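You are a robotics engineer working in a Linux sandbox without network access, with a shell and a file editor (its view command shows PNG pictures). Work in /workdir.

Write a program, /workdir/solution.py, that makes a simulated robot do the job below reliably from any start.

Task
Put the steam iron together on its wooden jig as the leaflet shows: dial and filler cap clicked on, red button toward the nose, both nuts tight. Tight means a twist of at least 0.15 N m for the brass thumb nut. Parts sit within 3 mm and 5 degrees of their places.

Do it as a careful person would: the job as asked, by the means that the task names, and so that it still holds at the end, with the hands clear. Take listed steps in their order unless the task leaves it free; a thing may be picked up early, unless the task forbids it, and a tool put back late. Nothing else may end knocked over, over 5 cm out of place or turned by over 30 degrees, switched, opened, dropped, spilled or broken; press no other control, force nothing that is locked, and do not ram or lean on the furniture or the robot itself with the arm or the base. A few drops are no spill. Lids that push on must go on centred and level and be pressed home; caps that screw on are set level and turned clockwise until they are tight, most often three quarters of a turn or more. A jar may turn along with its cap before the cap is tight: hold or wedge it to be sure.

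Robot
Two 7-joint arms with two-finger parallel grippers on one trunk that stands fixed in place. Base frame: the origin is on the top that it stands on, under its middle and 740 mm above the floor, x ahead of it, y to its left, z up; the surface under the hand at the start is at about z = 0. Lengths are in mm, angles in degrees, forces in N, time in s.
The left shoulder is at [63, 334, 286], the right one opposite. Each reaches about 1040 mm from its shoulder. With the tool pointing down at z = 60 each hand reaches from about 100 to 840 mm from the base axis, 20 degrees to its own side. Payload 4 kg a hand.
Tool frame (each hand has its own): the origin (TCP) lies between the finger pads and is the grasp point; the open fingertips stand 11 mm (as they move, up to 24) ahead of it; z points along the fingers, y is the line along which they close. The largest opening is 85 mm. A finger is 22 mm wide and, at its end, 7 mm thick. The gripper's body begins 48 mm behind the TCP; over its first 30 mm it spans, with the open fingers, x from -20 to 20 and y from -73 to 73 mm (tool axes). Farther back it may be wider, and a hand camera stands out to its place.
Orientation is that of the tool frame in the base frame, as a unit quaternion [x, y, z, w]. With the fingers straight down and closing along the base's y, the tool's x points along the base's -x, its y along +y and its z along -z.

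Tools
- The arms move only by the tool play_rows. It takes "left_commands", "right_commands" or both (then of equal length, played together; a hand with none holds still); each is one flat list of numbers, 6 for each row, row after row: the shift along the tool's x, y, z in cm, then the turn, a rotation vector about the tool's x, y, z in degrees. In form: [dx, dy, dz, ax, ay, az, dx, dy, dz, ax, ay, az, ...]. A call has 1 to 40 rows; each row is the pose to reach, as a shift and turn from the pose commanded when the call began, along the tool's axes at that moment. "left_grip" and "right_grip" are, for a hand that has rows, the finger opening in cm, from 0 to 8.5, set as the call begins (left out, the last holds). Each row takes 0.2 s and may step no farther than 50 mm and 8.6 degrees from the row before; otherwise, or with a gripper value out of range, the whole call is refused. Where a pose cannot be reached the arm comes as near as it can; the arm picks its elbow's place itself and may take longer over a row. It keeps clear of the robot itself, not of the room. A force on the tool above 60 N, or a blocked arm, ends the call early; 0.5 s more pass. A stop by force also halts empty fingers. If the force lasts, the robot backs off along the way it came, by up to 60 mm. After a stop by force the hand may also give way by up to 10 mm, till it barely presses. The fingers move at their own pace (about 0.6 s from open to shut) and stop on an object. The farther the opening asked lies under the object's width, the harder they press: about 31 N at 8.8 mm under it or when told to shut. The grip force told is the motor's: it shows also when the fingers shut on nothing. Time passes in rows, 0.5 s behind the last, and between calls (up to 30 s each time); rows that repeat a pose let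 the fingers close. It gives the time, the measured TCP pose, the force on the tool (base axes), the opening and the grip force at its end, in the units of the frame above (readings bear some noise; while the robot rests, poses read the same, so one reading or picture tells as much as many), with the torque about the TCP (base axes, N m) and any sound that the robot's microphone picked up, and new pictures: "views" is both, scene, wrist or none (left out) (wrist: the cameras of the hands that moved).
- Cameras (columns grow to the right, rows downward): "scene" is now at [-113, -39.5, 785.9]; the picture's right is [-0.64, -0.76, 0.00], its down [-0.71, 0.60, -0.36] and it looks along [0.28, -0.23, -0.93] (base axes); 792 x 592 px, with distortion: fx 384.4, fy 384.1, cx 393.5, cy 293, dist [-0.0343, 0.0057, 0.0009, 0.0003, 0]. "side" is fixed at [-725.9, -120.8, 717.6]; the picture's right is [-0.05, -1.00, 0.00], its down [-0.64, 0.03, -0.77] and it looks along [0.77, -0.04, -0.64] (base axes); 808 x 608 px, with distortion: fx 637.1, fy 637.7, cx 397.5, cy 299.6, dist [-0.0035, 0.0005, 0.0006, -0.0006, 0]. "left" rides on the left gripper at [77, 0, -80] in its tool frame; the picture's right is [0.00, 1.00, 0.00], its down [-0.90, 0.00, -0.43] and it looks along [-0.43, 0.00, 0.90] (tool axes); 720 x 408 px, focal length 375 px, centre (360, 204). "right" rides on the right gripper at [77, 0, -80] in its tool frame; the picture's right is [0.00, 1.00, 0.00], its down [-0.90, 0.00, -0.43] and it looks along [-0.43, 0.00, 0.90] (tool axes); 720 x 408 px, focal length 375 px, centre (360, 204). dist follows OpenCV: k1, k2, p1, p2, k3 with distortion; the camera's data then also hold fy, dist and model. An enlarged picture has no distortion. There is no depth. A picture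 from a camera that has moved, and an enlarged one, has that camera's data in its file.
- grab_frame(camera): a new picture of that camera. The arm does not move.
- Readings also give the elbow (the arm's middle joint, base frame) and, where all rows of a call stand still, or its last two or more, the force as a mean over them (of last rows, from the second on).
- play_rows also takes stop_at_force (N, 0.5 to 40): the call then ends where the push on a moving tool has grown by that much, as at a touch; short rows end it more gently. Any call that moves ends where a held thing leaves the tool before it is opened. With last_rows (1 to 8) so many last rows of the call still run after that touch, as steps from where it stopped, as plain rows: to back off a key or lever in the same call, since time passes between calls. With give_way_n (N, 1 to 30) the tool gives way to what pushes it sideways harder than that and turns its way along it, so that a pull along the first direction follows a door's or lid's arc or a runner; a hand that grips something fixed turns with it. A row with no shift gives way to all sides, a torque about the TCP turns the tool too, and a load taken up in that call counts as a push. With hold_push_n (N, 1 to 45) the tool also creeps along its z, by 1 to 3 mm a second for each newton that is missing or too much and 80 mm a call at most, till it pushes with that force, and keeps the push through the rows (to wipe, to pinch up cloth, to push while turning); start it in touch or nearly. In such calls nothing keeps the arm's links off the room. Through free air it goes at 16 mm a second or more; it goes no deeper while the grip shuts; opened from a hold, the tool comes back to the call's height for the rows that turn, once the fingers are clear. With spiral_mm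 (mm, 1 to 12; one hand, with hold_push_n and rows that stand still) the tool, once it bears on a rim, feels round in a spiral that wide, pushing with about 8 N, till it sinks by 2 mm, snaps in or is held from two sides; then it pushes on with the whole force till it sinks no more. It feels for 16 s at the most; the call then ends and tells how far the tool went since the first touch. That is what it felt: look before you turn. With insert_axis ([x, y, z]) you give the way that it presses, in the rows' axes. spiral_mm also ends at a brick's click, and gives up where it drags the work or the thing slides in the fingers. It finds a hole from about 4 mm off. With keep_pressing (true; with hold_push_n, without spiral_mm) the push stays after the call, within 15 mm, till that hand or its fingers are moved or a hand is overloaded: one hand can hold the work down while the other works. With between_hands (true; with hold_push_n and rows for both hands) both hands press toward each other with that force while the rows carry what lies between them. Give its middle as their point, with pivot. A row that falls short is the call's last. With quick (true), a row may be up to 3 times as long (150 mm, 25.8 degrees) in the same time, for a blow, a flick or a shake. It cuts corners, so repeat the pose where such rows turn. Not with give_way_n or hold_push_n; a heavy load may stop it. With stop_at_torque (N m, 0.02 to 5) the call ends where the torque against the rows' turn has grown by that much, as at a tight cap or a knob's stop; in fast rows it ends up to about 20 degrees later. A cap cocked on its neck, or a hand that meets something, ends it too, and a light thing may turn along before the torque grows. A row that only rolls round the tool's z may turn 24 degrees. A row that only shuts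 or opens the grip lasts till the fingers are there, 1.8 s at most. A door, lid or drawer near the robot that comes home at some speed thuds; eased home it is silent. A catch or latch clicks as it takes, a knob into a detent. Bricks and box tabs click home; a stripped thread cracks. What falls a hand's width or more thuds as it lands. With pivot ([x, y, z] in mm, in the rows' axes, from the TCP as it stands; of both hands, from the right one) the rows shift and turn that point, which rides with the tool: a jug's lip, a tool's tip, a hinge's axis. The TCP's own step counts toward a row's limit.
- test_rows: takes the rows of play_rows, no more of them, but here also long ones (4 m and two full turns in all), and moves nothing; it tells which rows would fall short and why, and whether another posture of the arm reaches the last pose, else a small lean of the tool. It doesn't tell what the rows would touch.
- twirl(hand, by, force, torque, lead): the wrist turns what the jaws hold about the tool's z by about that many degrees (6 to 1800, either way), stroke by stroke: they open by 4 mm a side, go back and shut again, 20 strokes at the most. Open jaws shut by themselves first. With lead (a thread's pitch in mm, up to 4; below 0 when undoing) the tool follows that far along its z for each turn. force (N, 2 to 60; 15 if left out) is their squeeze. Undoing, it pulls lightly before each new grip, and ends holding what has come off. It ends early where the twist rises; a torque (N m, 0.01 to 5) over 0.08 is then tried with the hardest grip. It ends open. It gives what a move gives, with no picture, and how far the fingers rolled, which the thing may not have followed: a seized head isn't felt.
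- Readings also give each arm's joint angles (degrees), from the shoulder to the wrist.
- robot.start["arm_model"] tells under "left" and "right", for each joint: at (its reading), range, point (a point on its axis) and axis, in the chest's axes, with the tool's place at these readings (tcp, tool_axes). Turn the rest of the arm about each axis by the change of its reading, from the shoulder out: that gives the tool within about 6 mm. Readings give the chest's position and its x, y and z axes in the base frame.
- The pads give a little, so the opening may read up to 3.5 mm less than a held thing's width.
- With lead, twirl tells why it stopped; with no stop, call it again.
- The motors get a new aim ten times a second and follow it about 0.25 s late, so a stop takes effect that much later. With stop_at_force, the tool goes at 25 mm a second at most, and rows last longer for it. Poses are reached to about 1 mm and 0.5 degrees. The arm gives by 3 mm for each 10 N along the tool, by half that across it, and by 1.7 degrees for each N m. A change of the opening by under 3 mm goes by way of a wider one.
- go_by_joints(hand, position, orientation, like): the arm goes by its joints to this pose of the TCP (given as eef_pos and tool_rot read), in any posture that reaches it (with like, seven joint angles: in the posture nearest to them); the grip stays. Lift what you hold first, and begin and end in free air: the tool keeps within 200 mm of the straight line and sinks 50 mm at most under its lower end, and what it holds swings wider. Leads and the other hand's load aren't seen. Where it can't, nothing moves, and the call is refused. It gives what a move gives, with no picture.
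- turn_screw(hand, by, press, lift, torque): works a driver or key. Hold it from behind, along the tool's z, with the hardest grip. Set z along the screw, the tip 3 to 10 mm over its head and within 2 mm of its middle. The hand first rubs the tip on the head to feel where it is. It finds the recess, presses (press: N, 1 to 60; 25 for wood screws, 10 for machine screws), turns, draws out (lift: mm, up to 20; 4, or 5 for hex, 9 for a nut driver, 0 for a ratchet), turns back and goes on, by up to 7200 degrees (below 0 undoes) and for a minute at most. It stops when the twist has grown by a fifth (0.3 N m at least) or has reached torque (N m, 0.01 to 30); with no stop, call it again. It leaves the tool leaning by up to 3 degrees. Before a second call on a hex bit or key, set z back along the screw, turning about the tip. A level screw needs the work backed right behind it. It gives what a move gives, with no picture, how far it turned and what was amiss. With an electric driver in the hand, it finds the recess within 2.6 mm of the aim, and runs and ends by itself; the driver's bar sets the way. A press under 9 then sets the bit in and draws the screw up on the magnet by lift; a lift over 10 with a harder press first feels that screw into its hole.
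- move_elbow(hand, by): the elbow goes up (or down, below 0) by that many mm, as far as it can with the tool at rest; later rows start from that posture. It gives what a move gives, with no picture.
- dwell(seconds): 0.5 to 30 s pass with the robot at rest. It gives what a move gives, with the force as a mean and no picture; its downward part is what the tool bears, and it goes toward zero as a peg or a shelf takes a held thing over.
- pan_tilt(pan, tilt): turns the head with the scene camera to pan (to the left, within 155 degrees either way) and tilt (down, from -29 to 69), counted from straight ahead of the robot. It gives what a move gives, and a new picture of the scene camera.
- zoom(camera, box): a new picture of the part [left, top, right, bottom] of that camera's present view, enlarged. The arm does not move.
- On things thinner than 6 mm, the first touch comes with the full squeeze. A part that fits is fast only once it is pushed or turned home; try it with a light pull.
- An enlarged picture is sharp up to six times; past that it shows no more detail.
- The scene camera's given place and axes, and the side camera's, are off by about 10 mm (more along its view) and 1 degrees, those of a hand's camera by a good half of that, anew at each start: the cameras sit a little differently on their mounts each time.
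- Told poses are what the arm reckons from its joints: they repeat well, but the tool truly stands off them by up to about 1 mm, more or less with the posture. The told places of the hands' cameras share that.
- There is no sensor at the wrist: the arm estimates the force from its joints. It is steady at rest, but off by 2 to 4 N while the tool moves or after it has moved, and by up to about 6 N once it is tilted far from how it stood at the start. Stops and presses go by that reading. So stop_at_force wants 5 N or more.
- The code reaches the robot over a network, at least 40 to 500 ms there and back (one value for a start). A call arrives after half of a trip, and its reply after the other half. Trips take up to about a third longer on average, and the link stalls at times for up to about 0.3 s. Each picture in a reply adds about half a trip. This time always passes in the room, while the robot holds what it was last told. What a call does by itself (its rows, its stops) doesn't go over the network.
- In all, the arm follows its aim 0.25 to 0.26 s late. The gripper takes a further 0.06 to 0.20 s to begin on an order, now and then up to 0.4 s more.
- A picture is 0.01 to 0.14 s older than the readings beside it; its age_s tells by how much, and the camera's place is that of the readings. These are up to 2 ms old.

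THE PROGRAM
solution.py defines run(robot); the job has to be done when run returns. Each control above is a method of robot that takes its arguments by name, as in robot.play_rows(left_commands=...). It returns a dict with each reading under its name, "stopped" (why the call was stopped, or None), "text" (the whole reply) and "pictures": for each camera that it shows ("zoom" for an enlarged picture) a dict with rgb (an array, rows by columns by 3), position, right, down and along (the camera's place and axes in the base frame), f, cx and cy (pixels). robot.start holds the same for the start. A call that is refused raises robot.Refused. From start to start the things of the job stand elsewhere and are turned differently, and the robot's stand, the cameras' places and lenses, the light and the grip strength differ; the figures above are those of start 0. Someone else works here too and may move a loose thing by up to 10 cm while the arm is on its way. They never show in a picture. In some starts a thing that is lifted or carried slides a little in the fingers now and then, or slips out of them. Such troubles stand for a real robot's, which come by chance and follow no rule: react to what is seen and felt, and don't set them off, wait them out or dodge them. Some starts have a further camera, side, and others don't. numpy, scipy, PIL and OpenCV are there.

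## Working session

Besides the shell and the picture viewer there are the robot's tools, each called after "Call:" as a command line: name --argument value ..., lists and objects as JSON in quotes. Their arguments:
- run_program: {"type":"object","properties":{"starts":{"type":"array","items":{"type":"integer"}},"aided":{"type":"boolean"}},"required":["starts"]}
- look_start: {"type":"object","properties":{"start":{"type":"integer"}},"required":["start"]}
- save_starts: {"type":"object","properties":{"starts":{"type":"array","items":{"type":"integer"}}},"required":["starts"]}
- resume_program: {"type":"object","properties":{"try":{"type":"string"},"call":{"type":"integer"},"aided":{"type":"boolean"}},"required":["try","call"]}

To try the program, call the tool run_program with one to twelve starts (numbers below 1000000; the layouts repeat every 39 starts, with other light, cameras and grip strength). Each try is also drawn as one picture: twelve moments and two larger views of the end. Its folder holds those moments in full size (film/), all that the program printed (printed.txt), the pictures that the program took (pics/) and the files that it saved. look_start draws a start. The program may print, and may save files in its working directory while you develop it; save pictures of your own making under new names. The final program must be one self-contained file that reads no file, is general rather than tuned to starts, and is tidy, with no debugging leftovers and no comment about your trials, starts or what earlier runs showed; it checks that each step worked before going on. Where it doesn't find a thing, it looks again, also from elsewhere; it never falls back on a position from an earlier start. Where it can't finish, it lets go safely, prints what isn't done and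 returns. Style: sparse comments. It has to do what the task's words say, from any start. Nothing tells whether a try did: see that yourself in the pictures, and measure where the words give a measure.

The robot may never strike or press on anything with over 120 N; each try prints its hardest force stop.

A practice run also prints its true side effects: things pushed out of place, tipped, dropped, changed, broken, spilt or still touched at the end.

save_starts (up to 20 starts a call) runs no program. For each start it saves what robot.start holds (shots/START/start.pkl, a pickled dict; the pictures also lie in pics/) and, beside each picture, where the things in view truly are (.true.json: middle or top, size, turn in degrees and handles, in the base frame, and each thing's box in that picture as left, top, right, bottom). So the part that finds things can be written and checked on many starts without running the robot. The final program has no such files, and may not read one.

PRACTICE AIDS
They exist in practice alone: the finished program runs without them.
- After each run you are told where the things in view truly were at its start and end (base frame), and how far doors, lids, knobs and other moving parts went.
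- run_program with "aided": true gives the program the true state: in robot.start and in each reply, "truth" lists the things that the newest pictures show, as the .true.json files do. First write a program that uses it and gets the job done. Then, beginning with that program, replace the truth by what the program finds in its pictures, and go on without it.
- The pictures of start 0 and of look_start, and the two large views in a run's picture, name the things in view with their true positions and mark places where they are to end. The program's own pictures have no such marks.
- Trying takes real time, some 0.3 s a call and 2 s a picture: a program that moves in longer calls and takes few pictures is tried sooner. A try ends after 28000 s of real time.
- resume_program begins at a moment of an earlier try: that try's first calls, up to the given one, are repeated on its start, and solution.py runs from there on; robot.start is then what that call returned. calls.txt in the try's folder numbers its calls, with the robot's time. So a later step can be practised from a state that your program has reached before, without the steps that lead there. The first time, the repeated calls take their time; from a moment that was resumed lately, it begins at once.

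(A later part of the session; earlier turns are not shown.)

```bash
cd /workdir && cat src/c_view.py src/c_zfind.py src/d_arm.py
```

```text
# ---------------------------------------------------------------- fitting shapes to pictures

class View:
    """A picture with its camera's pose; `covers` lists (shape, pose from the camera) that hide what lies behind."""

    def __init__(self, picture):
        self.f, self.centre = picture["f"], np.array([picture["cx"], picture["cy"]]) - 0.5
        self.T = np.eye(4)
        axes = np.stack([picture[k] for k in ("right", "down", "along")], axis=1)
        self.T[:3, :3] = Rotation.from_matrix(axes).as_matrix()
        self.T[:3, 3] = picture["position"]
        self.rgb = np.ascontiguousarray(picture["rgb"])
        if picture.get("dist") is not None:
            cx, cy = self.centre
            lens = np.array([[self.f, 0, cx], [0, picture.get("fy", self.f), cy], [0, 0, 1]])
            plain = np.array([[self.f, 0, cx], [0, self.f, cy], [0, 0, 1]])
            self.rgb = cv2.undistort(self.rgb, lens, np.array(picture["dist"], float), None, plain)
        self.size = np.array(self.rgb.shape[1::-1])
        self.soft = cv2.GaussianBlur(self.rgb.astype(np.float32), (0, 0), 0.9)
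        self.covers = []

    def pixels(self, points):
        return self.f * points[..., :2] / np.maximum(points[..., 2:], 1.0) + self.centre

    def project(self, points):
        return self.pixels(apply(inv(self.T), points))

    def on_plane(self, uv, z):
        uv = np.atleast_2d(uv)
        rays = np.c_[(uv - self.centre) / self.f, np.ones(len(uv))] @ self.T[:3, :3].T
        return self.T[:3, 3] + rays * (z - self.T[2, 3]) / np.minimum(rays[:, 2:], -1e-3)

    def colours(self, uv):
        uv = uv.astype(np.float32)
        return cv2.remap(self.soft, uv[..., 0], uv[..., 1], cv2.INTER_LINEAR, borderMode=cv2.BORDER_REPLICATE)

    def in_sight(self, points, own=None):
        uv = self.pixels(points)
        ok = (points[:, 2] > 20) & ((uv > 4) & (uv < self.size - 4)).all(axis=1)
        for shape, T in self.covers:
            if shape is not own:
                i, back = np.flatnonzero(ok), inv(T)
                ok[i[shape.hides(apply(back, points[i]), back[:3, 3])]] = False
        return ok

    def edges(self, shape, T, reach):
        """For the shape at T (from the camera): sample numbers, their normals in the picture, edges found, weights."""
        i = shape.seen_from(inv(T)[:3, 3])
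        i = i[self.in_sight(apply(T, shape.points[i]), shape)]
        if not len(i):
            return i, np.zeros((0, 2)), np.zeros((0, 2)), np.zeros(0)
        uv = self.pixels(apply(T, shape.points[i]))
        along = unit(self.pixels(apply(T, shape.points[i] + 0.1 * shape.tangents[i])) - uv)
        normal = np.c_[-along[:, 1], along[:, 0]]
        s = np.arange(-int(reach) - 2, int(reach) + 3)
        line = uv[:, None] + s[:, None] * normal[:, None]
        profile = sum(self.colours(line + k * along[:, None]) for k in (-1.5, 0, 1.5)) / 3
        slope = (profile[:, 2:] - profile[:, :-2]) / 2
        g = norm(slope, axis=2) * (slope.sum(axis=2) * shape.polarity[i, None] >= 0)
        before, peak, after = g[:, :-2], g[:, 1:-1], g[:, 2:]
        strength = np.where((peak >= before) & (peak > after) & (peak > 2), peak / (peak + 12), 0)
        j = (strength * np.exp(-0.7 * (s[2:-2] / reach) ** 2)).argmax(axis=1)
        a, b, c, weight = (m[np.arange(len(j)), j] for m in (before, peak, after, strength))
        shift = s[2:-2][j] + np.clip(0.5 * (a - c) / np.minimum(a - 2 * b + c, -1e-6), -0.5, 0.5)
        return i, normal, uv + shift[:, None] * normal, weight


def fit(terms, x, spread, reaches):
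    """Moves x so that each (view, shape, x -> pose from the camera) lies on its edges. Reaches are in mm.

    Returns x, the share of samples that met an edge, their number, and the standard errors of x."""
    x, spread = np.array(x, float), np.array(spread, float)
    first, steps = x.copy(), np.eye(len(x)) * 1e-3
    for reach in reaches:
        found = []
        for view, shape, place in terms:
            T = place(x)
            scale = view.f / max(np.median(apply(T, shape.points[::10])[:, 2]), 50)
            pixels = np.clip(reach * scale, 2, 45)
            found.append((*view.edges(shape, T, pixels), pixels))
        weight = np.concatenate([f[3] for f in found])
        limit = np.concatenate([np.full(len(f[0]), f[4]) for f in found])

        def misses(x):
            return np.concatenate([((view.pixels(apply(place(x), shape.points[i])) - uv) * normal).sum(axis=1)
                                   for (view, shape, place), (i, normal, uv, _, _) in zip(terms, found)])

        r = misses(x)
        J = np.stack([(misses(x + d) - r) / 1e-3 for d in steps], axis=1)
        move = np.zeros(len(x))
        for width in (1.2, 0.9, 0.7, 0.6, 0.6):
            w = weight * np.maximum(0, 1 - ((r + J @ move) / (width * limit)) ** 2) ** 2
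            H = J.T @ (J * w[:, None]) + np.diag(spread ** -2)
            move = -np.linalg.solve(H, J.T @ (w * r) + (x - first) / spread ** 2)
        x = x + move
    met = (np.abs(r + J @ move) < np.maximum(1.2, 0.5 * limit)) & (weight > 0.2)
    return x, met.sum() / max(len(met), 1), len(met), np.sqrt(np.diag(inv(H)))



# ---------------------------------------------------------------- finding things by their colours

# Ranges of lightness, warmth and greenness: logarithms of colour ratios, counted from the table's blue.
PAINTS = {
    "table": ((-1.3, 0.8), (-0.35, 0.21), (-0.08, 0.08)),
    "grey": ((-0.7, 1.5), (0.22, 0.62), (-0.06, 0.075)),
    "cream": ((0.2, 1.5), (0.3, 0.95), (-0.04, 0.125)),
    "ivory": ((0.1, 1.5), (0.35, 0.95), (0.0, 0.2)),
    "green": ((-0.3, 1.2), (0.2, 0.6), (0.095, 0.3)),
    "black": ((-4, -0.05), (0.2, 0.9), (-0.1, 0.16)),
    "yellow": ((-0.8, 1.5), (0.72, 4), (0.11, 1.2)),
    "red": ((-1.5, 1), (0.7, 4), (-1.5, -0.15)),
    "wood": ((-0.25, 1.5), (0.45, 1.9), (-0.02, 0.25)),
    "mat": ((-1.5, -0.06), (0.5, 1.5), (-0.1, 0.15)),
}


def line(a, b, n):
    return np.linspace(a, b, n)


def on_leaflet(xs, heights):
    return np.array([(x, 152 * h - 96, 265 * h) for x in xs for h in heights])


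# For each kind: points, the paint that shows there, a weight (below 0: must not show). The first group is sought.
PROBES = {
    "jig": [(boat(-112, 102, 43, 12), "mat", 2), (rect(-114, -95, 37, 12), "mat", 1),
            (outline([90, 105, 122], [44, 36, 28], 12), "wood", 1),
            (outline(np.linspace(-147, 128, 8), [66] * 8, 12), "wood", 2),
            (np.r_[outline(np.linspace(-174, 154, 7), [90] * 7, 6), rect(-176, 156, 30, 6)], "table", 2)],
    "plate": [(boat(-115, 106, 46, 6), "grey", 3), (line((-85, 0, 22), (35, 0, 22), 6), "grey", 2),
              (boat(-137, 144, 68, 3), "table", 4)],
    "shield": [(boat(-116, 104, 44, 18), "cream", 3), (line((-85, 0, 9), (30, 0, 9), 6), "table", 2),
               (boat(-141, 148, 72, 9), "table", 4)],
    "tank": [(boat(-103, 88, 19, 26), "green", 5), (boat(-134, 138, 50, 14), "table", 4)],
    "handle": [(line((31, 0, 66), (36, 0, 66), 2), "red", 2), (line((-72, 0, 60), (15, 0, 60), 7), "grey", 2.5),
               (line((52, 0, 60), (70, 0, 60), 2), "grey", 1),
               (np.r_[rect(-25, 25, 34, 53), rect(-65, 65, 38, 53), rect(-104, 100, 1, 53)], "table", 3)],
    "dial": [(circle(0, 0, 6, 16, 6), "ivory", 3), (circle(0, 0, 17.5, 11, 10), "black", 3),
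             (circle(0, 0, 33, 8, 10), "table", 3)],
    "cap": [(circle(0, 0, 6.5, 11, 8), "yellow", 5), (circle(0, 0, 25, 7, 10), "table", 4)],
    "leaflet": [(on_leaflet((-198, -105, 0, 105, 198), (0.04, 0.33, 0.62, 0.95)), "cream", 5),
                (np.r_[line((-200, -115, 0), (200, -115, 0), 8), rect(-232, 232, 12, 0) + [0, -85, 0]], "table", 4),
                (np.r_[on_leaflet((-230, 230), (0.55, 0.75, 0.95)), on_leaflet((-150, 0, 150), [1.08])], "cream", -2)],
}
PROBES["nut"] = PROBES["cap"]


class Sight(View):
    """A view that knows its paints: +1 where a pixel has one, -1 where it has not, 0 where the robot is in the way."""

    def __init__(self, picture, blue=None):
        super().__init__(picture)
        self.clear = (self.rgb.max(axis=2) > 0).astype(np.uint8)
        self.clear[[0, -1]] = self.clear[:, [0, -1]] = 0
        self.blue, self.maps = blue, {}
        self.camera, self.told = None, self.T

    def mask_balls(self, balls):
        points = apply(inv(self.T), balls[:, :3])
        for p, uv, radius in zip(points, self.pixels(points), balls[:, 3]):
            if p[2] > radius and np.abs(uv).max() < 1e4:
                cv2.circle(self.clear, uv.astype(int), int(self.f * radius * norm(p) / p[2] ** 2), 0, -1)

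    def mask_shape(self, shape, T):
        for k in range(len(shape.planes)):
            points = apply(T, shape.points[shape.owner == k])
            uv = self.pixels(points[points[:, 2] > 5]).clip(-1e4, 1e4)
            if len(uv):
                cv2.fillConvexPoly(self.clear, cv2.convexHull(uv.astype(np.int32)), 0)

    def in_sight(self, points, own=None):
        return super().in_sight(points, own) & (self.lookup(self.clear, self.pixels(points)) > 0)

    def lookup(self, image, uv):
        uv = np.clip(uv + 0.5, 0, self.size - 1).astype(int)
        return image[uv[..., 1], uv[..., 0]]

    def balance(self):
        """Measures the table's blue; what was known of it stays where too little of the table shows."""
        colours = self.soft[::3, ::3][self.clear[::3, ::3] > 0] + 4
        blueness = np.log(colours[:, 2] / colours[:, 0]) - 2 * (colours[:, 2] < colours[:, 1])
        bluest = np.percentile(blueness, 95) if self.blue is None else np.log(self.blue[2] / self.blue[0]) + 0.04
        if np.mean(blueness > bluest - 0.16) > 0.04:
            self.blue = np.median(colours[blueness > bluest - 0.16], axis=0)
        return self.blue

    def paint(self, name):
        if not self.maps:
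            r, g, b = np.log((self.soft + 4) / self.blue).transpose(2, 0, 1)
            self.maps["tones"] = np.stack([(r + g + b) / 3, r - b, g - (r + b) / 2], axis=2).astype(np.float32)
        if name not in self.maps:
            low, high = np.array(PAINTS[name], float).T
            self.maps[name] = (cv2.inRange(self.maps["tones"], low, high) // 127).astype(np.int8) - 1
        return self.maps[name] * self.clear.astype(np.int8)

    def table_points(self):
        mask = cv2.morphologyEx((self.paint("table") > 0).astype(np.uint8), cv2.MORPH_OPEN, np.ones((5, 5)))
        _, labels, stats, _ = cv2.connectedComponentsWithStats(mask)
        mask = (mask > 0) & (stats[labels, 4] > 2500)
        return self.on_plane(np.argwhere(mask[::3, ::3])[:, ::-1] * 3, 0)[:, :2]

    def rate(self, kind, places, z):
        """For rows of x, y, yaw: a score, and the worst agreement of a group of probes where it is in view."""
        c, s = np.cos(np.radians(places[:, 2:])), np.sin(np.radians(places[:, 2:]))
        means, shown = [], []
        for points, paint, weight in PROBES[kind]:
            x, y, height = points.T
            world = np.stack([places[:, :1] + c * x - s * y, places[:, 1:2] + s * x + c * y, z + height + 0 * c], 2)
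            votes = np.sign(weight) * self.lookup(self.paint(paint), self.project(world))
            means.append(votes.mean(axis=1))
            shown.append(np.abs(votes).mean(axis=1))
        score = np.average(means, axis=0, weights=[abs(group[2]) for group in PROBES[kind]])
        return 0.6 * score + 0.4 * np.min(means, axis=0), (np.array(means) / np.maximum(shown, 0.3)).min(axis=0)

    def find(self, kind, area, z=0.0):
        """Likely places of the kind inside the polygon `area`, as (score, pose), the best first."""
        step, extent = (4, 12) if kind in ROUND else {"leaflet": (16, 200), "handle": (6, 80)}.get(kind, (8, 120))
        low, high = area.min(axis=0), area.max(axis=0)
        grid = np.mgrid[low[0]:high[0]:step, low[1]:high[1]:step].transpose(1, 2, 0)
        points, paint, _ = PROBES[kind][0]
        top = np.dstack([grid, np.full(grid.shape[:2], z + points[:, 2].mean())])
        painted = (self.lookup(self.paint(paint), self.project(top)) > 0).astype(np.float32)
        close = cv2.blur(painted, (extent // step | 1,) * 2) > (0.002 if kind == "handle" else 0.15)
        inside = cv2.fillConvexPoly(np.zeros(close.shape, np.uint8), ((area - low) / step).astype(int)[:, ::-1], 1)
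        cells = grid[close & (inside > 0)]
        yaws = [0] if kind in ROUND else range(-180, 180, 6)
        places = np.concatenate([np.c_[cells, np.full(len(cells), yaw)] for yaw in yaws])
        score = np.concatenate([self.rate(kind, chunk, z)[0] for chunk in np.array_split(places, len(yaws))])
        around = np.mgrid[-3:4, -3:4, -3:4].reshape(3, -1).T * [step / 3, step / 3, 0 if kind in ROUND else 2]
        found = []
        while len(score) and score.max() > 0.15 and len(found) < 6:
            best = places[score.argmax()]
            score[(norm(places[:, :2] - best[:2], axis=1) < extent + 8) & (abs(wrap(places[:, 2] - best[2])) < 90)] = -1
            fine, agreement = self.rate(kind, best + around, z)
            x, y, yaw = best + around[fine >= fine.max() - 0.02].mean(axis=0)
            found.append((fine.max() * (agreement[fine.argmax()] > 0.45), flat(x, y, z, yaw)))
        return sorted((f for f in found if f[0] > 0.3), key=lambda f: -f[0])

    def settle(self, kind, T, reaches=(8, 5, 3, 2)):
        """Moves a thing that lies level onto its edges. Returns its pose and the share of its edges that were met."""
        back, spread = inv(self.T), [20, 20, 0.01 if kind in ROUND else 10]
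        x, share, count, _ = fit([(self, SHAPES[kind], lambda x: back @ T @ flat(x[0], x[1], 0, x[2]))],
                                 np.zeros(3), spread, reaches)
        return T @ flat(x[0], x[1], 0, x[2]), share if count > 25 else 0.0

    def has_hole(self, T):
        """Tells a nut from the cap."""
        middle = np.concatenate([circle(0, 0, r, 13, 10) for r in (0.7, 1.8, 3)])
        inner, outer = (self.colours(self.project(apply(T, p))[None])[0].sum(axis=1)
                        for p in (middle, circle(0, 0, 7, 13)))
        return np.percentile(inner, 10) / np.median(outer)

def spin(axis, angles):
    K = np.cross(np.eye(3), axis)
    s, c = np.sin(angles)[:, None, None], np.cos(angles)[:, None, None]
    return np.eye(3) + s * K + (1 - c) * (K @ K)


class Arm:
    """Kinematics of one arm, for many postures at once."""

    def __init__(self, model, chest):
        self.at, self.limits = np.array(model["at"]), np.array(model["range"])
        self.axes, self.points = unit(np.array(model["axis"])), np.array(model["point"]) + chest
        self.tool = pose(np.array(model["tcp"]) + chest)
        self.tool[:3, :3] = Rotation.from_matrix(np.array(model["tool_axes"]).T).as_matrix()
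        (points,), (axes,), (self.upright,) = self.forward(np.zeros(7))
        self.signs = np.sign([axes[i, 1 if i % 2 else 2] for i in range(7)])
        self.shoulder = np.r_[points[0, :2], points[1, 2]]
        self.lengths = np.diff([*points[[1, 3, 5], 2], self.upright[2, 3]])
        foot = self.shoulder * [1, 1, 0]
        self.stand = np.r_[capsule(foot, self.shoulder, 48, 12), [(*self.shoulder, 62)],
                           capsule(foot + [-18, 0, 10], foot + [-18, 0, 70], 46, 3)]

    def forward(self, Q):
        turned = np.radians(np.atleast_2d(Q) - self.at)
        T = np.tile(np.eye(4), (len(turned), 1, 1))
        points, axes = [], []
        for i in range(7):
            points.append(T[:, :3, :3] @ self.points[i] + T[:, :3, 3])
            axes.append(T[:, :3, :3] @ self.axes[i])
            T[:, :3, :3] = T[:, :3, :3] @ spin(self.axes[i], turned[:, i])
            T[:, :3, 3] = points[-1] - T[:, :3, :3] @ self.points[i]
        return np.stack(points, axis=1), np.stack(axes, axis=1), T @ self.tool

    def tool_at(self, q):
        return self.forward(q)[2][0]

    def links(self, Q):
        """Balls along the upper arm and the forearm, and the tool's poses."""
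        points, _, tools = self.forward(Q)
        share = np.linspace(0, 1, 9)[1:, None]
        centres = np.concatenate([points[:, None, i] * (1 - share) + points[:, None, i + 2] * share for i in (1, 3)], 1)
        return np.concatenate([centres, np.full((*centres.shape[:2], 1), 52.0)], axis=2), tools

    def body(self, q, opening=85):
        links, tools = self.links(q)
        return np.r_[self.stand, links[0], placed(tools[0], hand_balls(opening))]

    def solve(self, tools, swivel):
        """Joint angles for tool poses, the elbow swung by `swivel` from its highest place; and which ones hold."""
        a, b, c = self.lengths
        line = tools[:, :3, 3] - c * tools[:, :3, 2] - self.shoulder
        u, d = unit(line), np.clip(norm(line, axis=1), a - b + 20, a + b - 1)
        up = unit(EZ - u * u[:, 2:])
        swivel = np.radians(swivel)[:, None]
        out = up * np.cos(swivel) + np.cross(u, up) * np.sin(swivel)
        rise = np.arccos((a * a + d * d - b * b) / (2 * a * d))[:, None]
        z, y = u * np.cos(rise) + out * np.sin(rise), np.cross(out, u)
        upper = np.stack([np.cross(y, z), y, z], axis=2)
        bend = np.pi - np.arccos((a * a + b * b - d * d) / (2 * a * b))

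        def zyz(M):
            return np.c_[np.arctan2(M[:, 1, 2], M[:, 0, 2]), np.arccos(np.clip(M[:, 2, 2], -1, 1)),
                         np.arctan2(M[:, 2, 1], -M[:, 2, 0])]

        first = zyz(upper)
        back = np.abs(first[:, 2]) > np.pi / 2
        first[back] = first[back] * [1, -1, 1] + [np.pi, 0, np.pi]
        last = zyz((upper @ spin(EY, bend)).transpose(0, 2, 1) @ tools[:, :3, :3] @ self.upright[:3, :3].T)
        return self.reach(wrap(np.degrees(np.c_[first, bend, last]) * self.signs), tools)

    def reach(self, Q, tools, rounds=5):
        """From postures Q to the tool poses by least joint motion."""
        for k in range(rounds + 1):
            points, axes, now = self.forward(Q)
            turn = Rotation.from_matrix(tools[:, :3, :3] @ now[:, :3, :3].transpose(0, 2, 1)).as_rotvec()
            miss = np.c_[tools[:, :3, 3] - now[:, :3, 3], 300 * turn]
            if k < rounds:
                J = np.concatenate([np.cross(axes, now[:, None, :3, 3] - points), 300 * axes], axis=2)
                step = J @ np.linalg.solve(J.transpose(0, 2, 1) @ J + 100 * np.eye(6), miss[:, :, None])
                Q = Q + np.degrees(step[:, :, 0]).clip(-15, 15)
        return Q, (norm(miss, axis=1) < 1) & (self.slack(Q) > 0)

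    def slack(self, Q):
        """Degrees to the nearest joint limit, less what is kept in reserve."""
        reserve = np.array([[4, 3, 4, 12, 4, 3, 5], [4, 3, 4, 2.5, 4, 3, 5]])
        return np.minimum(Q - self.limits[:, 0] - reserve[0], self.limits[:, 1] - reserve[1] - Q).min(axis=-1)
```

```bash
cd /workdir && cat src/e_plan.py src/f_rig.py
```

```text
class Space:
    """What one arm must keep clear of: things as (kind, pose), walls as (normal, offset), and the rest of the robot."""

    def __init__(self, arm, things, walls, others, floor=0.0, doubt=0.0):
        self.arm, self.balls, self.floor = arm, np.r_[MAST, others], floor
        solids = [(normal[None], np.array([offset])) for normal, offset in [(EZ, 0.0)] + walls]
        for kind, T in things:
            for normals, offsets in HULLS[kind].planes:
                normals = normals @ T[:3, :3].T
                solids.append((normals, offsets + normals @ T[:3, 3] + (doubt if kind == "leaflet" else 0)))
        self.normals, self.offsets = (np.concatenate(column) for column in zip(*solids))
        self.firsts = np.cumsum([0] + [len(offsets) for _, offsets in solids[:-1]])

    def from_solids(self, balls):
        heights = balls[..., :3] @ self.normals.T - self.offsets
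        return (np.maximum.reduceat(heights, self.firsts, axis=-1).min(axis=-1) - balls[..., 3]).min(axis=-1)

    @staticmethod
    def from_balls(balls, others):
        gaps = cdist(balls[..., :3].reshape(-1, 3), others[:, :3]) - others[:, 3]
        return (gaps.min(axis=1).reshape(balls.shape[:-1]) - balls[..., 3]).min(axis=-1)

    def hand_room(self, tools, opening, load=None):
        """The gaps of the hand to the things, and to the robot less a reserve; a load counts toward the second."""
        balls = placed(tools, hand_balls(opening))
        gap = np.minimum(self.from_solids(balls), (balls[..., 2] - balls[..., 3]).min(axis=1) - self.floor)
        if load is not None:
            balls = np.concatenate([balls, placed(tools, load)], axis=1)
        return np.minimum(gap, self.from_balls(balls, np.r_[self.balls, self.arm.stand]) - 8)

    def room(self, Q, opening, load=None, carried=False):
        """For each posture the smallest gap. A load that is not yet carried may touch things."""
        links, tools = self.arm.links(Q)
        gap = np.minimum(self.from_solids(links), self.from_balls(links, self.balls)) - 8
        gap = np.minimum(gap, self.hand_room(tools, opening, load))
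        tips = placed(tools, hand_balls(opening)[::3] if load is None else np.r_[hand_balls(opening)[::3], load[::3]])
        upper = norm(tips[:, :, None, :3] - links[:, None, :6, :3], axis=3) - tips[..., 3:] - 60
        gap = np.minimum(gap, upper.min(axis=(1, 2)))
        return np.minimum(gap, self.from_solids(placed(tools, load))) if carried and load is not None else gap

    def postures(self, tools, rise, opening, load=None):
        """For each tool pose the best posture that also allows a straight rise: costs, postures there and above."""
        cost, low, high = np.full(len(tools), np.inf), np.zeros((len(tools), 7)), np.zeros((len(tools), 7))
        open_ones = np.flatnonzero(self.hand_room(tools, opening, load) > 0.3)
        for swivels in ([0], [15, -15, 30, -30], [45, -45, 60, -60]):
            if not len(open_ones):
                break
            i, swivel = np.repeat(open_ones, len(swivels)), np.tile(swivels, len(open_ones)).astype(float)
            Q, ok = self.arm.solve(tools[i], swivel)
            i, swivel, Q = i[ok], swivel[ok], Q[ok]
            first, worst, slack = Q, np.full(len(i), np.inf), np.full(len(i), np.inf)
            for share in np.linspace(0, 1, 5) if len(i) else ():
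                Q, ok = self.arm.reach(Q, raised(tools[i], share * rise), 4)
                gap = self.room(Q, opening, load, carried=share == 1)
                worst = np.minimum(worst, np.where(ok, gap - (8 if share == 1 else 0), -1))
                slack = np.minimum(slack, self.arm.slack(Q))
            for k in np.flatnonzero(worst > 0):
                price = abs(swivel[k]) / 15 + 2 * np.exp(-slack[k] / 5) + 2 * np.exp(-gap[k] / 20)
                if price < cost[i[k]]:
                    cost[i[k]], low[i[k]], high[i[k]] = price, first[k], Q[k]
            open_ones = open_ones[cost[open_ones] > 1 + max(swivels) / 15]
        return cost, low, high

    def route(self, start, goal, opening, load=None):
        """Postures to pass through, joined by straight moves of the joints, or None."""
        random = np.random.default_rng(0)
        for count, wanted in ((0, 25), (40, 25), (120, 12)):
            nodes = np.array([start, goal])
            if count:
                share = np.r_[[0, 1] * 5, random.random(count)][:, None]
                Q = start + share * (goal - start)
                Q[10:, :3] += random.normal(0, [20, 5, 20], (count, 3))
                tools = self.arm.forward(Q)[2]
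                outward = unit((tools[:, :3, 3] - self.arm.shoulder) * [1, 1, 0])
                tools[:, :3, 3] += random.uniform(0, 300, (len(Q), 1)) * EZ
                tools[4:, :3, 3] += random.uniform(-250, 100, (len(Q) - 4, 1)) * outward[4:]
                Q, _ = self.arm.reach(Q, tools)
                nodes = np.r_[nodes, Q[(self.arm.slack(Q) > 0) & (self.room(Q, opening, load, True) > wanted)]]
            needed = np.minimum(self.room(nodes, opening, load, True) - 3, wanted)
            lengths = norm((nodes[:, None] - nodes) * [2, 2, 1, 1.5, 0.7, 1, 0.3], axis=2) + 25
            checked = np.zeros(lengths.shape, bool)
            for _ in range(400):
                total, before = dijkstra(lengths, indices=0, return_predecessors=True)
                if np.isinf(total[1]):
                    break
                path = [1]
                while path[0]:
                    path.insert(0, before[path[0]])
                for a, b in zip(path, path[1:]):
                    if not checked[a, b]:
                        steps = np.linspace(nodes[a], nodes[b], int(lengths[a, b] / 3))
                        floor = np.linspace(needed[a], needed[b], len(steps))
                        checked[a, b] = (self.room(steps, opening, load, True) > floor).all()
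                    if not checked[a, b]:
                        lengths[a, b] = lengths[b, a] = 0
                        break
                else:
                    return nodes[path[1:]]
        return None


# ---------------------------------------------------------------- grips

# For each kind: the width held, the opening to come with, and the height to rise from the table and over the seat.
GRIPS = {"plate": (40, 66, 165, 60), "shield": (34.5, 54, 130, 165), "tank": (58.5, 80, 130, 150),
         "handle": (30, 56, 130, 125), "dial": (38.5, 60, 130, 115), "cap": (24, 46, 130, 115),
         "nut": (22.8, 46, 130, 60)}


def load_balls(kind, T):
    return np.c_[apply(T, HULLS[kind].points[::2]), np.zeros(len(HULLS[kind].points[::2]))]


def grips(kind):
    """Tool poses in the part's frame, with what each costs."""
    tip = fingertip(GRIPS[kind][0])
    if kind in ROUND:
        spots = [(0, 0, 3, yaw, 0) for yaw in range(-180, 180, 20)]
    else:
        spots = {"plate": [(-12, 0, 9, 0, 0), (-43, 0, 9, 180, 0.3)],
                 "shield": [(-25, y, 8, yaw, 0) for y in (37.7, -37.7) for yaw in (0, 180)],
                 "tank": [(-35, 0, 8, 180, 0), (-20, 0, 8, 0, 0.5)],
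                 "handle": [(-8, 0, 44, 0, 0), (-3, 0, 44, 180, 0)]}[kind]
    found = []
    for x, y, z, yaw, cost in spots:
        for pitch in (0, 12, -12, 24, 36, 48):
            corner = 11 * np.sin(np.radians(abs(pitch)))
            T = downward((x, y, z + 0.7 * corner), yaw, pitch) @ pose((0, 0, -tip))
            found.append((cost + abs(pitch) / 8, T))
    return np.array([cost for cost, _ in found]), np.array([T for _, T in found])


# ---------------------------------------------------------------- moving and looking

class Rig:
    """The robot's controls, with its latest readings and what is known of its cameras."""

    def __init__(self, robot):
        self.robot, self.state = robot, dict(robot.start)
        chest = np.array(self.state["chest position"])
        self.arms = {hand: Arm(self.state["arm_model"][hand], chest) for hand in HANDS}
        self.lens = {camera: np.eye(4) for camera in (*HANDS, "scene")}
        self.blue, self.calibrated = {}, set()

    def call(self, name, **arguments):
        try:
            reply = getattr(self.robot, name)(**arguments)
        except self.robot.Refused as refusal:
            raise Trouble(f"{name} was refused: {refusal}") from None
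        self.state.update(reply)
        trace(self, name, arguments, reply)  #dbg
        return reply

    def read(self, hand, name):
        return np.array(self.state[f"{hand}_{name}"], float)

    def tool(self, hand):
        T = pose(self.read(hand, "eef_pos"))
        T[:3, :3] = Rotation.from_quat(self.read(hand, "tool_rot")).as_matrix()
        return T

    def joints(self, hand):
        return self.read(hand, "joint angles")

    def opening(self, hand):
        return float(self.read(hand, "gripper_width"))

    def body(self, hand):
        return self.arms[hand].body(self.joints(hand), self.opening(hand))

    def rows(self, hand, rows, grip=None, **options):
        options[hand + "_commands"] = np.ravel(rows).astype(float).tolist()
        if grip is not None:
            options[hand + "_grip"] = float(np.clip(grip, 0, 85)) / 10
        return self.call("play_rows", **options)

    def grip(self, hand, opening):
        self.rows(hand, np.zeros((3, 6)), opening)

    def move(self, hand, goal, pace=25.0, **options):
        """Goes straight to a pose by `pace` mm a row. Returns why it stopped short, if it did."""
        while True:
            step = inv(self.tool(hand)) @ goal
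            whole = np.r_[step[:3, 3] / 10, turn_of(step)]
            count = int(max(10 * norm(whole[:3]) / pace, norm(whole[3:]) / 5)) + 1
            shares = np.arange(1, count + 1)[:38] / count
            stopped = self.rows(hand, np.r_[shares, shares[-1]][:, None] * whole, **options)["stopped"]
            if stopped or count <= 38:
                return stopped
            if norm((inv(self.tool(hand)) @ goal)[:3, 3]) > norm(step[:3, 3]) - 10 * pace:
                return "the arm falls short"

    def go(self, hand, goal, within=3.0, **options):
        """Moves through free air and corrects what the joints' friction leaves over."""
        for _ in range(4):
            stopped = self.move(hand, goal, **options)
            if stopped:
                raise Trouble(f"the {hand} arm was stopped: {stopped}")
            miss = inv(self.tool(hand)) @ goal
            if norm(miss[:3, 3]) + 0.5 * norm(turn_of(miss)) < within:
                return
        if norm(miss[:3, 3]) > 4:
            raise Trouble(f"the {hand} arm falls short")

    def follow(self, hand, postures):
        """Goes by the joints, in hops so short that the robot has no choice of way."""
        arm = self.arms[hand]
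        for goal in postures:
            start = self.joints(hand)
            for hops in range(int(np.abs(goal - start)[:6].max() / 50) + 1, 9):
                Q = np.linspace(start, goal, 2 * hops + 1)
                tools = arm.forward(Q)[2]
                bulge = tools[1::2, :3, 3] - (tools[:-1:2, :3, 3] + tools[2::2, :3, 3]) / 2
                if norm(bulge, axis=1).max() < 70 and bulge[:, 2].min() > -25:
                    break
            for q, T in zip(Q[2::2], tools[2::2]):
                turn = Rotation.from_matrix(T[:3, :3]).as_quat()
                stopped = self.call("go_by_joints", hand=hand, position=T[:3, 3].tolist(), orientation=turn.tolist(),
                                    like=q.tolist())["stopped"]
                if stopped:
                    raise Trouble(f"the {hand} arm was stopped: {stopped}")

    def sight(self, camera, picture, whole=True):
        sight = Sight(picture, None if whole and camera == "scene" else self.blue.get(camera))
        sight.camera, sight.told, sight.T = camera, sight.T, sight.T @ self.lens[camera]
        balls = np.concatenate([MAST[:-6]] + [self.arms[h].stand if h == camera else self.body(h) for h in HANDS])
        sight.mask_balls(balls + [0, 0, 0, 6 if camera == "scene" else 0])
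        if camera != "scene":
            sight.mask_shape(fingers(self.opening(camera)), inv(MOUNT @ self.lens[camera]))
        if whole:
            self.blue[camera] = sight.balance()
        return sight

    def look(self, camera):
        return self.sight(camera, self.call("grab_frame", camera=camera)["pictures"][camera])

    def magnify(self, sight, points):
        """An enlarged picture of the part of a fresh sight that holds the points."""
        uv = sight.project(points).clip(0, sight.size)
        half = sight.size * np.clip(((np.ptp(uv, axis=0) + 16) / sight.size).max(), 1 / 6, 1) / 2
        middle = np.clip((uv.min(axis=0) + uv.max(axis=0)) / 2, half, sight.size - half)
        box = np.r_[middle - half, middle + half].astype(int).tolist()
        return self.sight(sight.camera, self.call("zoom", camera=sight.camera, box=box)["pictures"]["zoom"], False)
```

```bash
cd /workdir && cat src/g_bench.py dev/hooks.py tmp/build.sh
```

```text
# ---------------------------------------------------------------- what stands where

@dataclass(eq=False)
class Thing:
    kind: str
    T: np.ndarray
    trust: float = 1.0

    def covers(self, other):
        normals, offsets = HULLS[self.kind].planes[0]
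        points = apply(inv(self.T) @ other.T, HULLS[other.kind].points * [0.6, 0.6, 0]) * [1, 1, 0] + EZ
        return bool(((points @ normals.T - offsets).max(axis=1) < 0).any())


class Bench:
    """The table, the things on it, and the ways between them."""

    def __init__(self, rig):
        self.rig = rig
        self.loose, self.jig, self.mounted = [], None, {}
        self.table, self.area, self.walls = np.zeros((0, 2)), None, []
        self.first_bodies = np.concatenate([MAST] + [rig.body(hand) for hand in HANDS])
        self.floor, self.doubt = 280.0, 60.0

    def measure_table(self, sight):
        """Any edge of the table may have a wall behind it, unless the robot already stood out over it."""
        self.table = np.r_[self.table, sight.table_points()]
        if len(self.table) < 500:
            raise Trouble("the table is not in view")
        self.area = cv2.boxPoints(cv2.minAreaRect(self.table.astype(np.float32))).astype(float)
        self.walls = []
        for corner, inward in zip(self.area, unit(np.roll(self.area, -1, axis=0) - self.area)):
            normal, edge = np.r_[inward, 0], inward @ corner
            reached = (self.first_bodies[:, :3] @ normal - self.first_bodies[:, 3]).min()
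            if reached > edge - 50:
                self.walls.append((normal, min(edge + self.doubt / 2 + 10, reached - 22)))

    def stack(self):
        on_jig = [Thing(kind_of(name), self.jig @ T) for name, T in self.mounted.items()]
        return ([] if self.jig is None else [Thing("jig", self.jig)]) + on_jig

    def missing(self):
        """How many of each kind should lie about but are not known of."""
        kinds = ["leaflet"] + ["jig"] * (self.jig is None) + [kind_of(n) for n in SEATS if n not in self.mounted]
        return Counter(kinds) - Counter(thing.kind for thing in self.loose)

    def note(self, sight, kinds=None):
        """Takes over what a sight shows of the loose things."""
        for thing in self.stack()[1:]:
            sight.mask_shape(HULLS[thing.kind], inv(sight.T) @ thing.T)
        wanted = self.missing() + Counter(thing.kind for thing in self.loose)
        near, hits = sight.camera != "scene", []
        for kind in {"cap" if kind == "nut" else kind for kind in kinds or wanted}:
            for score, T in sight.find(kind, self.area):
                T, share = sight.settle(kind, T, (8, 5, 3, 2) if near else (12, 8, 6))
                hits.append(Thing(kind, T, score * (0.5 + 0.5 * share) * (1 if near else 0.8)))
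        kept = [Thing(old.kind, old.T, min(old.trust, 0.9 * old.trust + 0.05)) for old in self.loose
                if sight.rate(old.kind, np.array([[*old.T[:2, 3], yaw_of(old.T)]]), old.T[2, 3])[0][0] > -0.25]
        self.loose = []
        for thing in sorted(hits + kept, key=lambda thing: -thing.trust - (thing.kind == "shield") * 0.15):
            if any(thing.covers(other) or other.covers(thing) for other in self.loose + self.stack()[:1]):
                continue
            if thing.kind == "cap" and thing in hits and not ("cap" in wanted and self.is_cap(sight, thing)):
                thing.kind = "nut"
            if wanted[thing.kind] > 0:
                wanted[thing.kind] -= 1
                self.loose.append(thing)
        report(self, sight)  #dbg

    def is_cap(self, sight, thing):
        if sight.f / norm(thing.T[:3, 3] - sight.T[:3, 3]) < 0.8:
            sight = self.rig.magnify(sight, apply(thing.T, HULLS["cap"].points))
        T, _ = sight.settle("cap", thing.T, (5, 3, 2))
        log("   hole", round(sight.has_hole(T), 2), T[:2, 3])  #dbg
        return sight.has_hole(T) > 0.85

    def space(self, hand, without=(), now=False):
        """The other arm counts as it stands now, or else as folded out of the way."""
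        other = self.rig.arms[other_than(hand)]
        column = np.r_[other.stand, capsule(other.shoulder, other.shoulder + 350 * EZ, 50, 8)]
        things = [(t.kind, t.T) for t in self.loose + self.stack() if t not in without and t.kind not in without]
        return Space(self.rig.arms[hand], things, self.walls, self.rig.body(other_than(hand)) if now else column,
                     self.floor, self.doubt)

    def park(self, hand, avoid=None):
        """Folds an arm high over its own stand, turned away from the balls to avoid."""
        q, space = self.rig.joints(hand), self.space(hand, now=True)
        Q = np.array([q] + [(turn, lean, 0, 80 - lean, 0, 100, q[6])
                            for turn in range(-165, 166, 15) for lean in (-25, -10, 10)])
        links, tools = space.arm.links(Q)
        bodies = np.concatenate([links, placed(tools, hand_balls(85))], axis=1)
        gap = np.zeros(len(Q)) if avoid is None else np.minimum(space.from_balls(bodies[:, 4:], avoid), 110)
        cost = np.abs(Q - q)[:, :6].max(axis=1) / 4 + np.abs(Q[:, 1] + 10) / 2 - gap
        cost[1:] += np.where(space.room(Q[1:], 85) > 10, 5, np.inf)
        cost[0] += 0 if tools[0, 2, 3] > 410 and q[1] < 16 else 1000
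        for k in np.argsort(cost)[:8]:
            way = space.route(q, Q[k], self.rig.opening(hand)) if k else []
            if way is not None:
                return self.rig.follow(hand, way)

    def travel(self, hand, posture, load=None):
        arm, start, opening = self.rig.arms[hand], self.rig.joints(hand), self.rig.opening(hand)
        way = self.space(hand).route(start, posture, opening, load)
        if way is not None:
            passed = np.concatenate([np.linspace(a, b, 6) for a, b in zip([start, *way], way)])
            self.park(other_than(hand), np.concatenate([arm.body(q) for q in passed]))
            way = self.space(hand, now=True).route(start, posture, opening, load)
        if way is None:
            raise Trouble(f"there is no way for the {hand} arm")
        self.rig.follow(hand, way)

    def viewpoints(self, hand, target, distances, pitches=(0, 25, 45), aside=(0,)):
        """Postures from which a hand's camera has a free view of a point: costs, postures, the cameras' poses."""
        tools = []
        for yaw, pitch, distance, side in product(range(-180, 180, 30), pitches, distances, aside):
            T = downward((0, 0, 0), yaw, pitch)
            tools.append(flat(*target - apply(T @ MOUNT, (side, 0, distance))) @ T)
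        tools, space = np.array(tools), self.space(hand)
        cost, Q, _ = space.postures(tools, 0, self.rig.opening(hand))
        sightlines = np.linspace(target + 10 * EZ, (tools @ MOUNT)[:, :3, 3], 12, axis=1)
        free = space.from_balls(np.dstack([sightlines, np.zeros((len(tools), 12))]), np.r_[space.balls, space.arm.stand])
        ok = np.isfinite(cost) & (free > 0)
        return cost[ok] + np.abs(Q[ok] - self.rig.joints(hand)).max(axis=1) / 60, Q[ok], tools[ok] @ MOUNT

    def look_from(self, hand, posture):
        self.travel(hand, posture)
        self.rig.call("dwell", seconds=0.5)
        return self.rig.look(hand)

    def glance(self, x, y):
        pan, tilt = np.degrees([np.arctan2(y, x + 100), np.arctan2(790, np.hypot(x + 100, y))])
        reply = self.rig.call("pan_tilt", pan=float(np.clip(pan, -150, 150)), tilt=float(min(tilt + 5, 68)))
        return self.rig.sight("scene", reply["pictures"]["scene"])

    def scan(self):
        """Looks the table over with the head, one half after the other."""
        sides = np.diff(self.area[:3], axis=0)
        for share in (-0.22, 0.22):
            yield self.glance(*self.area.mean(axis=0) + share * max(sides, key=norm))

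    def survey(self):
        """Parks the arms, sets the cameras right by the jig, and finds the things."""
        rig = self.rig
        self.measure_table(rig.sight("scene", rig.state["pictures"]["scene"]))
        for sight in self.scan():
            self.measure_table(sight)
        for hand, arm in rig.arms.items():
            tool = arm.forward(rig.joints(hand))[2]
            rig.follow(hand, arm.reach(rig.joints(hand)[None], raised(tool, max(360 - tool[0, 2, 3], 10)))[0])
        for hand in HANDS:
            self.park(hand, capsule((0, 0, 600), (*self.area.mean(axis=0), 0), 150, 8))
        for sight in chain(self.scan(), (self.glance(x, y) for x, y in product((500, 0), (0, 500, -500)))):
            self.measure_table(sight)
            self.note(sight, ("jig", "leaflet"))
            if len(self.loose) == 2:
                break
        else:
            raise Trouble("the jig or the leaflet was not found")
        self.floor = 150.0
        if not [hand for hand in HANDS if self.calibrate_hand(hand)]:
            raise Trouble("no hand's camera got a good view of the jig")
        for hand in HANDS:
            self.park(hand, capsule((0, 0, 600), self.jig[:3, 3], 150, 8))
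        if self.calibrate_head():
            self.table, self.doubt = np.zeros((0, 2)), 10.0
            self.loose = [Thing(thing.kind, thing.T, 0.1) for thing in self.loose]
        for sight in self.scan():
            self.table = np.r_[self.table, sight.table_points()]
            self.note(sight)
        self.measure_table(self.glance(*self.area.mean(axis=0)))

    def spot_jig(self, sight):
        hits = [(score, *sight.settle("jig", T, (10, 6, 4, 3))) for score, T in sight.find("jig", self.area)]
        return max(hits, key=lambda hit: hit[0] * hit[2])[1] if hits else None

    def calibrate_hand(self, hand):
        """Finds how a hand's camera truly sits, and the jig's place, from several views of the empty jig."""
        jig = next(thing.T for thing in self.stack() + self.loose if thing.kind == "jig")
        cost, Q, cameras = self.viewpoints(hand, apply(jig, (-10, 0, JIG_TOP)), (280, 350), (0, 25), (-80, 80))
        sights, places, novelty = [], [], np.full(len(cost), 1.6)
        aims = (inv(cameras) @ jig)[:, 0, 3]
        for attempt in range(min(8, len(cost))):
            k = (cost / 8 + np.abs(Q - self.rig.joints(hand)).max(axis=1) / 200 - novelty
                 + (aims * (-1) ** attempt > 0)).argmin()
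            novelty = np.minimum(novelty, norm(cameras[:, :3, :3] - cameras[k, :3, :3], axis=(1, 2)))
            cost[k] = np.inf
            with suppress(Trouble):
                sight = self.look_from(hand, Q[k])
                place = self.spot_jig(sight)
                if place is not None:
                    sights.append(sight)
                    places.append(place)
            if len(sights) == 5:
                break
        if len(sights) < 3:
            return False
        jig = min(places, key=lambda T: sum(norm(T - other) + 100 * norm((T - other)[:3, :3]) for other in places))
        x, share, _, error = fit(
            [(s, SHAPES["jig"], lambda x, s=s: inv(s.told @ nudge(x)) @ jig @ flat(x[6], x[7], 0, x[8])) for s in sights],
            np.zeros(9), [8, 8, 8, 1.5, 1.5, 1.5, 30, 30, 5], (25, 18, 12, 8, 5, 3, 2, 1.5))
        log("calibrated", hand, len(sights), x[:6], (jig @ flat(x[6], x[7], 0, x[8]))[:2, 3], round(yaw_of(jig) + x[8], 2), round(share, 2), error)  #dbg
        if share < 0.7:
            return False
        self.rig.lens[hand], self.jig = nudge(x), jig @ flat(x[6], x[7], 0, x[8])
        self.rig.calibrated.add(hand)
        self.loose = [thing for thing in self.loose if thing.kind != "jig"]
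        return True

    def calibrate_head(self):
        sight = self.rig.magnify(self.glance(*self.jig[:2, 3]), apply(self.jig, rect(-240, 220, 150, 0)))
        place = self.spot_jig(sight)
        if place is None:
            return False
        first = inv(sight.T) @ self.jig @ inv(place) @ sight.T
        x, share, _, _ = fit([(sight, SHAPES["jig"], lambda x: inv(sight.T @ first @ nudge(x)) @ self.jig)],
                             np.zeros(6), [20, 20, 20, 1, 1, 1], (10, 7, 5, 3, 2, 2))
        log("head", (first @ nudge(x))[:3, 3], turn_of(first @ nudge(x)), round(share, 2))  #dbg
        if share > 0.7:
            self.rig.lens["scene"] = first @ nudge(x)
        return share > 0.7

    def seat(self, name):
        """Where a part belongs, going by the part that it sits on."""
        under = {"plate": None, "dial": "tank", "cap": "tank"}.get(name, "plate")
        return self.jig @ (flat(0, 0, JIG_TOP) if under is None else self.mounted[under] @ inv(SEATS[under])) @ SEATS[name]

    def inspect(self, sights, newest=None):
        """Fits the jig and all that is on it to sights. Returns the share of the newest part's edges that were met."""
        names, jig, poses = list(self.mounted), self.jig, dict(self.mounted)
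        spread = [2, 2, 1, 0.12, 0.12, 0.5]
        for name in names:
            spread += [2, 2, 3, 2, 2, 2] if name == newest else [0.3, 0.3, 0.1, 0.02, 0.02, 0.2]
        terms = []
        for sight in sights:
            back = inv(sight.T) @ jig
            sight.covers = [(SHAPES[kind_of(name)], back @ poses[name]) for name in names]
            terms.append((sight, SHAPES["jig"], lambda x, back=back: back @ nudge(x)))
            terms += [(sight, SHAPES[kind_of(name)],
                       lambda x, back=back, k=k: back @ nudge(x) @ poses[names[k]] @ nudge(x[6 * k + 6:]))
                      for k, name in enumerate(names)]
        x, share, count, _ = fit(terms, np.zeros(len(spread)), spread, (4, 2.5, 1.5, 1, 0.8))
        log("  inspect", round(share, 2), count, x[:6], *[f"{n[:2]}{x[6 * k + 6:6 * k + 12][[0, 1, 2, 3, 4, 5] if n == newest else [0, 1, 5]]}" for k, n in enumerate(names)])  #dbg
        [snap(f"insp{j}", s, [(sh, f(x)) for ss, sh, f in terms if ss is s], 2) for j, s in enumerate(sights)]  #dbg
        if share < 0.5:
            raise Trouble("the iron does not look as it should")
        self.jig = flat(*(jig @ nudge(x))[:3, 3], yaw_of(jig) + x[5])
        self.mounted = {name: poses[name] @ nudge(x[6 * k + 6:]) for k, name in enumerate(names)}

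import pickle, time
np.set_printoptions(precision=2, suppress=True, linewidth=190)
NAMES={'sole plate':'plate','cream heat shield':'shield','green water tank':'tank','grey handle':'handle','black heat dial':'dial','yellow filler cap':'cap','brass thumb nut':'nut','leaflet':'leaflet'}
DBG={'n':0,'truth':[],'verbose':0}
def log(*a): print(f"[{DBG['n']}]",*a)
def trace(rig,name,a,r):
    DBG['n']+=1
    if 'truth' in r: DBG['truth']=r['truth']
    ex=[l for l in r['text'].split('\n') if l.strip() and not l.startswith(('left_','right_','chest','head','clock','truth'))]
    h=a.get('hand') or ('left' if 'left_commands' in a else 'right' if 'right_commands' in a else None)
    if name=='go_by_joints':
        d=np.abs(rig.joints(h)-a['like']).max()
        if d>6: log('  posture off',h,rig.joints(h)-a['like'])
        ex=ex[1:]
    if h and (r['stopped'] or DBG['verbose'] and name!='go_by_joints' or any('sound' in l or 'hear' in l for l in ex)):
        log(' >',name,{k:v for k,v in a.items() if 'commands' not in k and k not in('position','like','orientation')},'t',r.get('clock'),rig.read(h,'eef_pos'),'F',rig.read(h,'force'),'w',rig.opening(h),rig.read(h,'finger_force'),'|',r['stopped'],'|',' / '.join(ex)[:400])
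def report(b,s):
    log('note',s.camera,' '.join(f'{t.kind[:2]}({t.T[0,3]:.0f},{t.T[1,3]:.0f}'+('' if t.kind in ROUND else f',{yaw_of(t.T):.0f}')+f'|{t.trust:.2f})' for t in sorted(b.loose,key=lambda t:t.kind)),'MISSING '+' '.join(b.missing()) if b.missing() else '')
def snap(name,sight,items,s=1):
    img=cv2.resize(sight.rgb[...,::-1],None,fx=s,fy=s,interpolation=cv2.INTER_CUBIC)
    for (shape,T),col in zip(items,[(255,0,255),(0,255,0),(0,0,255),(255,255,0),(255,0,0),(0,255,255)]*3):
        i=shape.seen_from(inv(T)[:3,3]); P=apply(T,shape.points[i]); ok=sight.in_sight(P)
        for u in (sight.pixels(P[ok])+.5)*s-.5: cv2.circle(img,(int(u[0]*16),int(u[1]*16)),12,col,-1,cv2.LINE_AA,4)
    cv2.imwrite(f"d{DBG['n']:03d}_{name}.jpg",img,[1,92])
#!/bin/bash
# build.sh [dev extra files...]: dev build when given "dev"
cd /workdir
if [ "$1" = dev ]; then shift; cat src/*.py dev/hooks.py "$@" > solution.py
else cat src/*.py | grep -v '#dbg' > solution.py; fi
python -c "import ast;ast.parse(open('solution.py').read())" && wc -l solution.py
```

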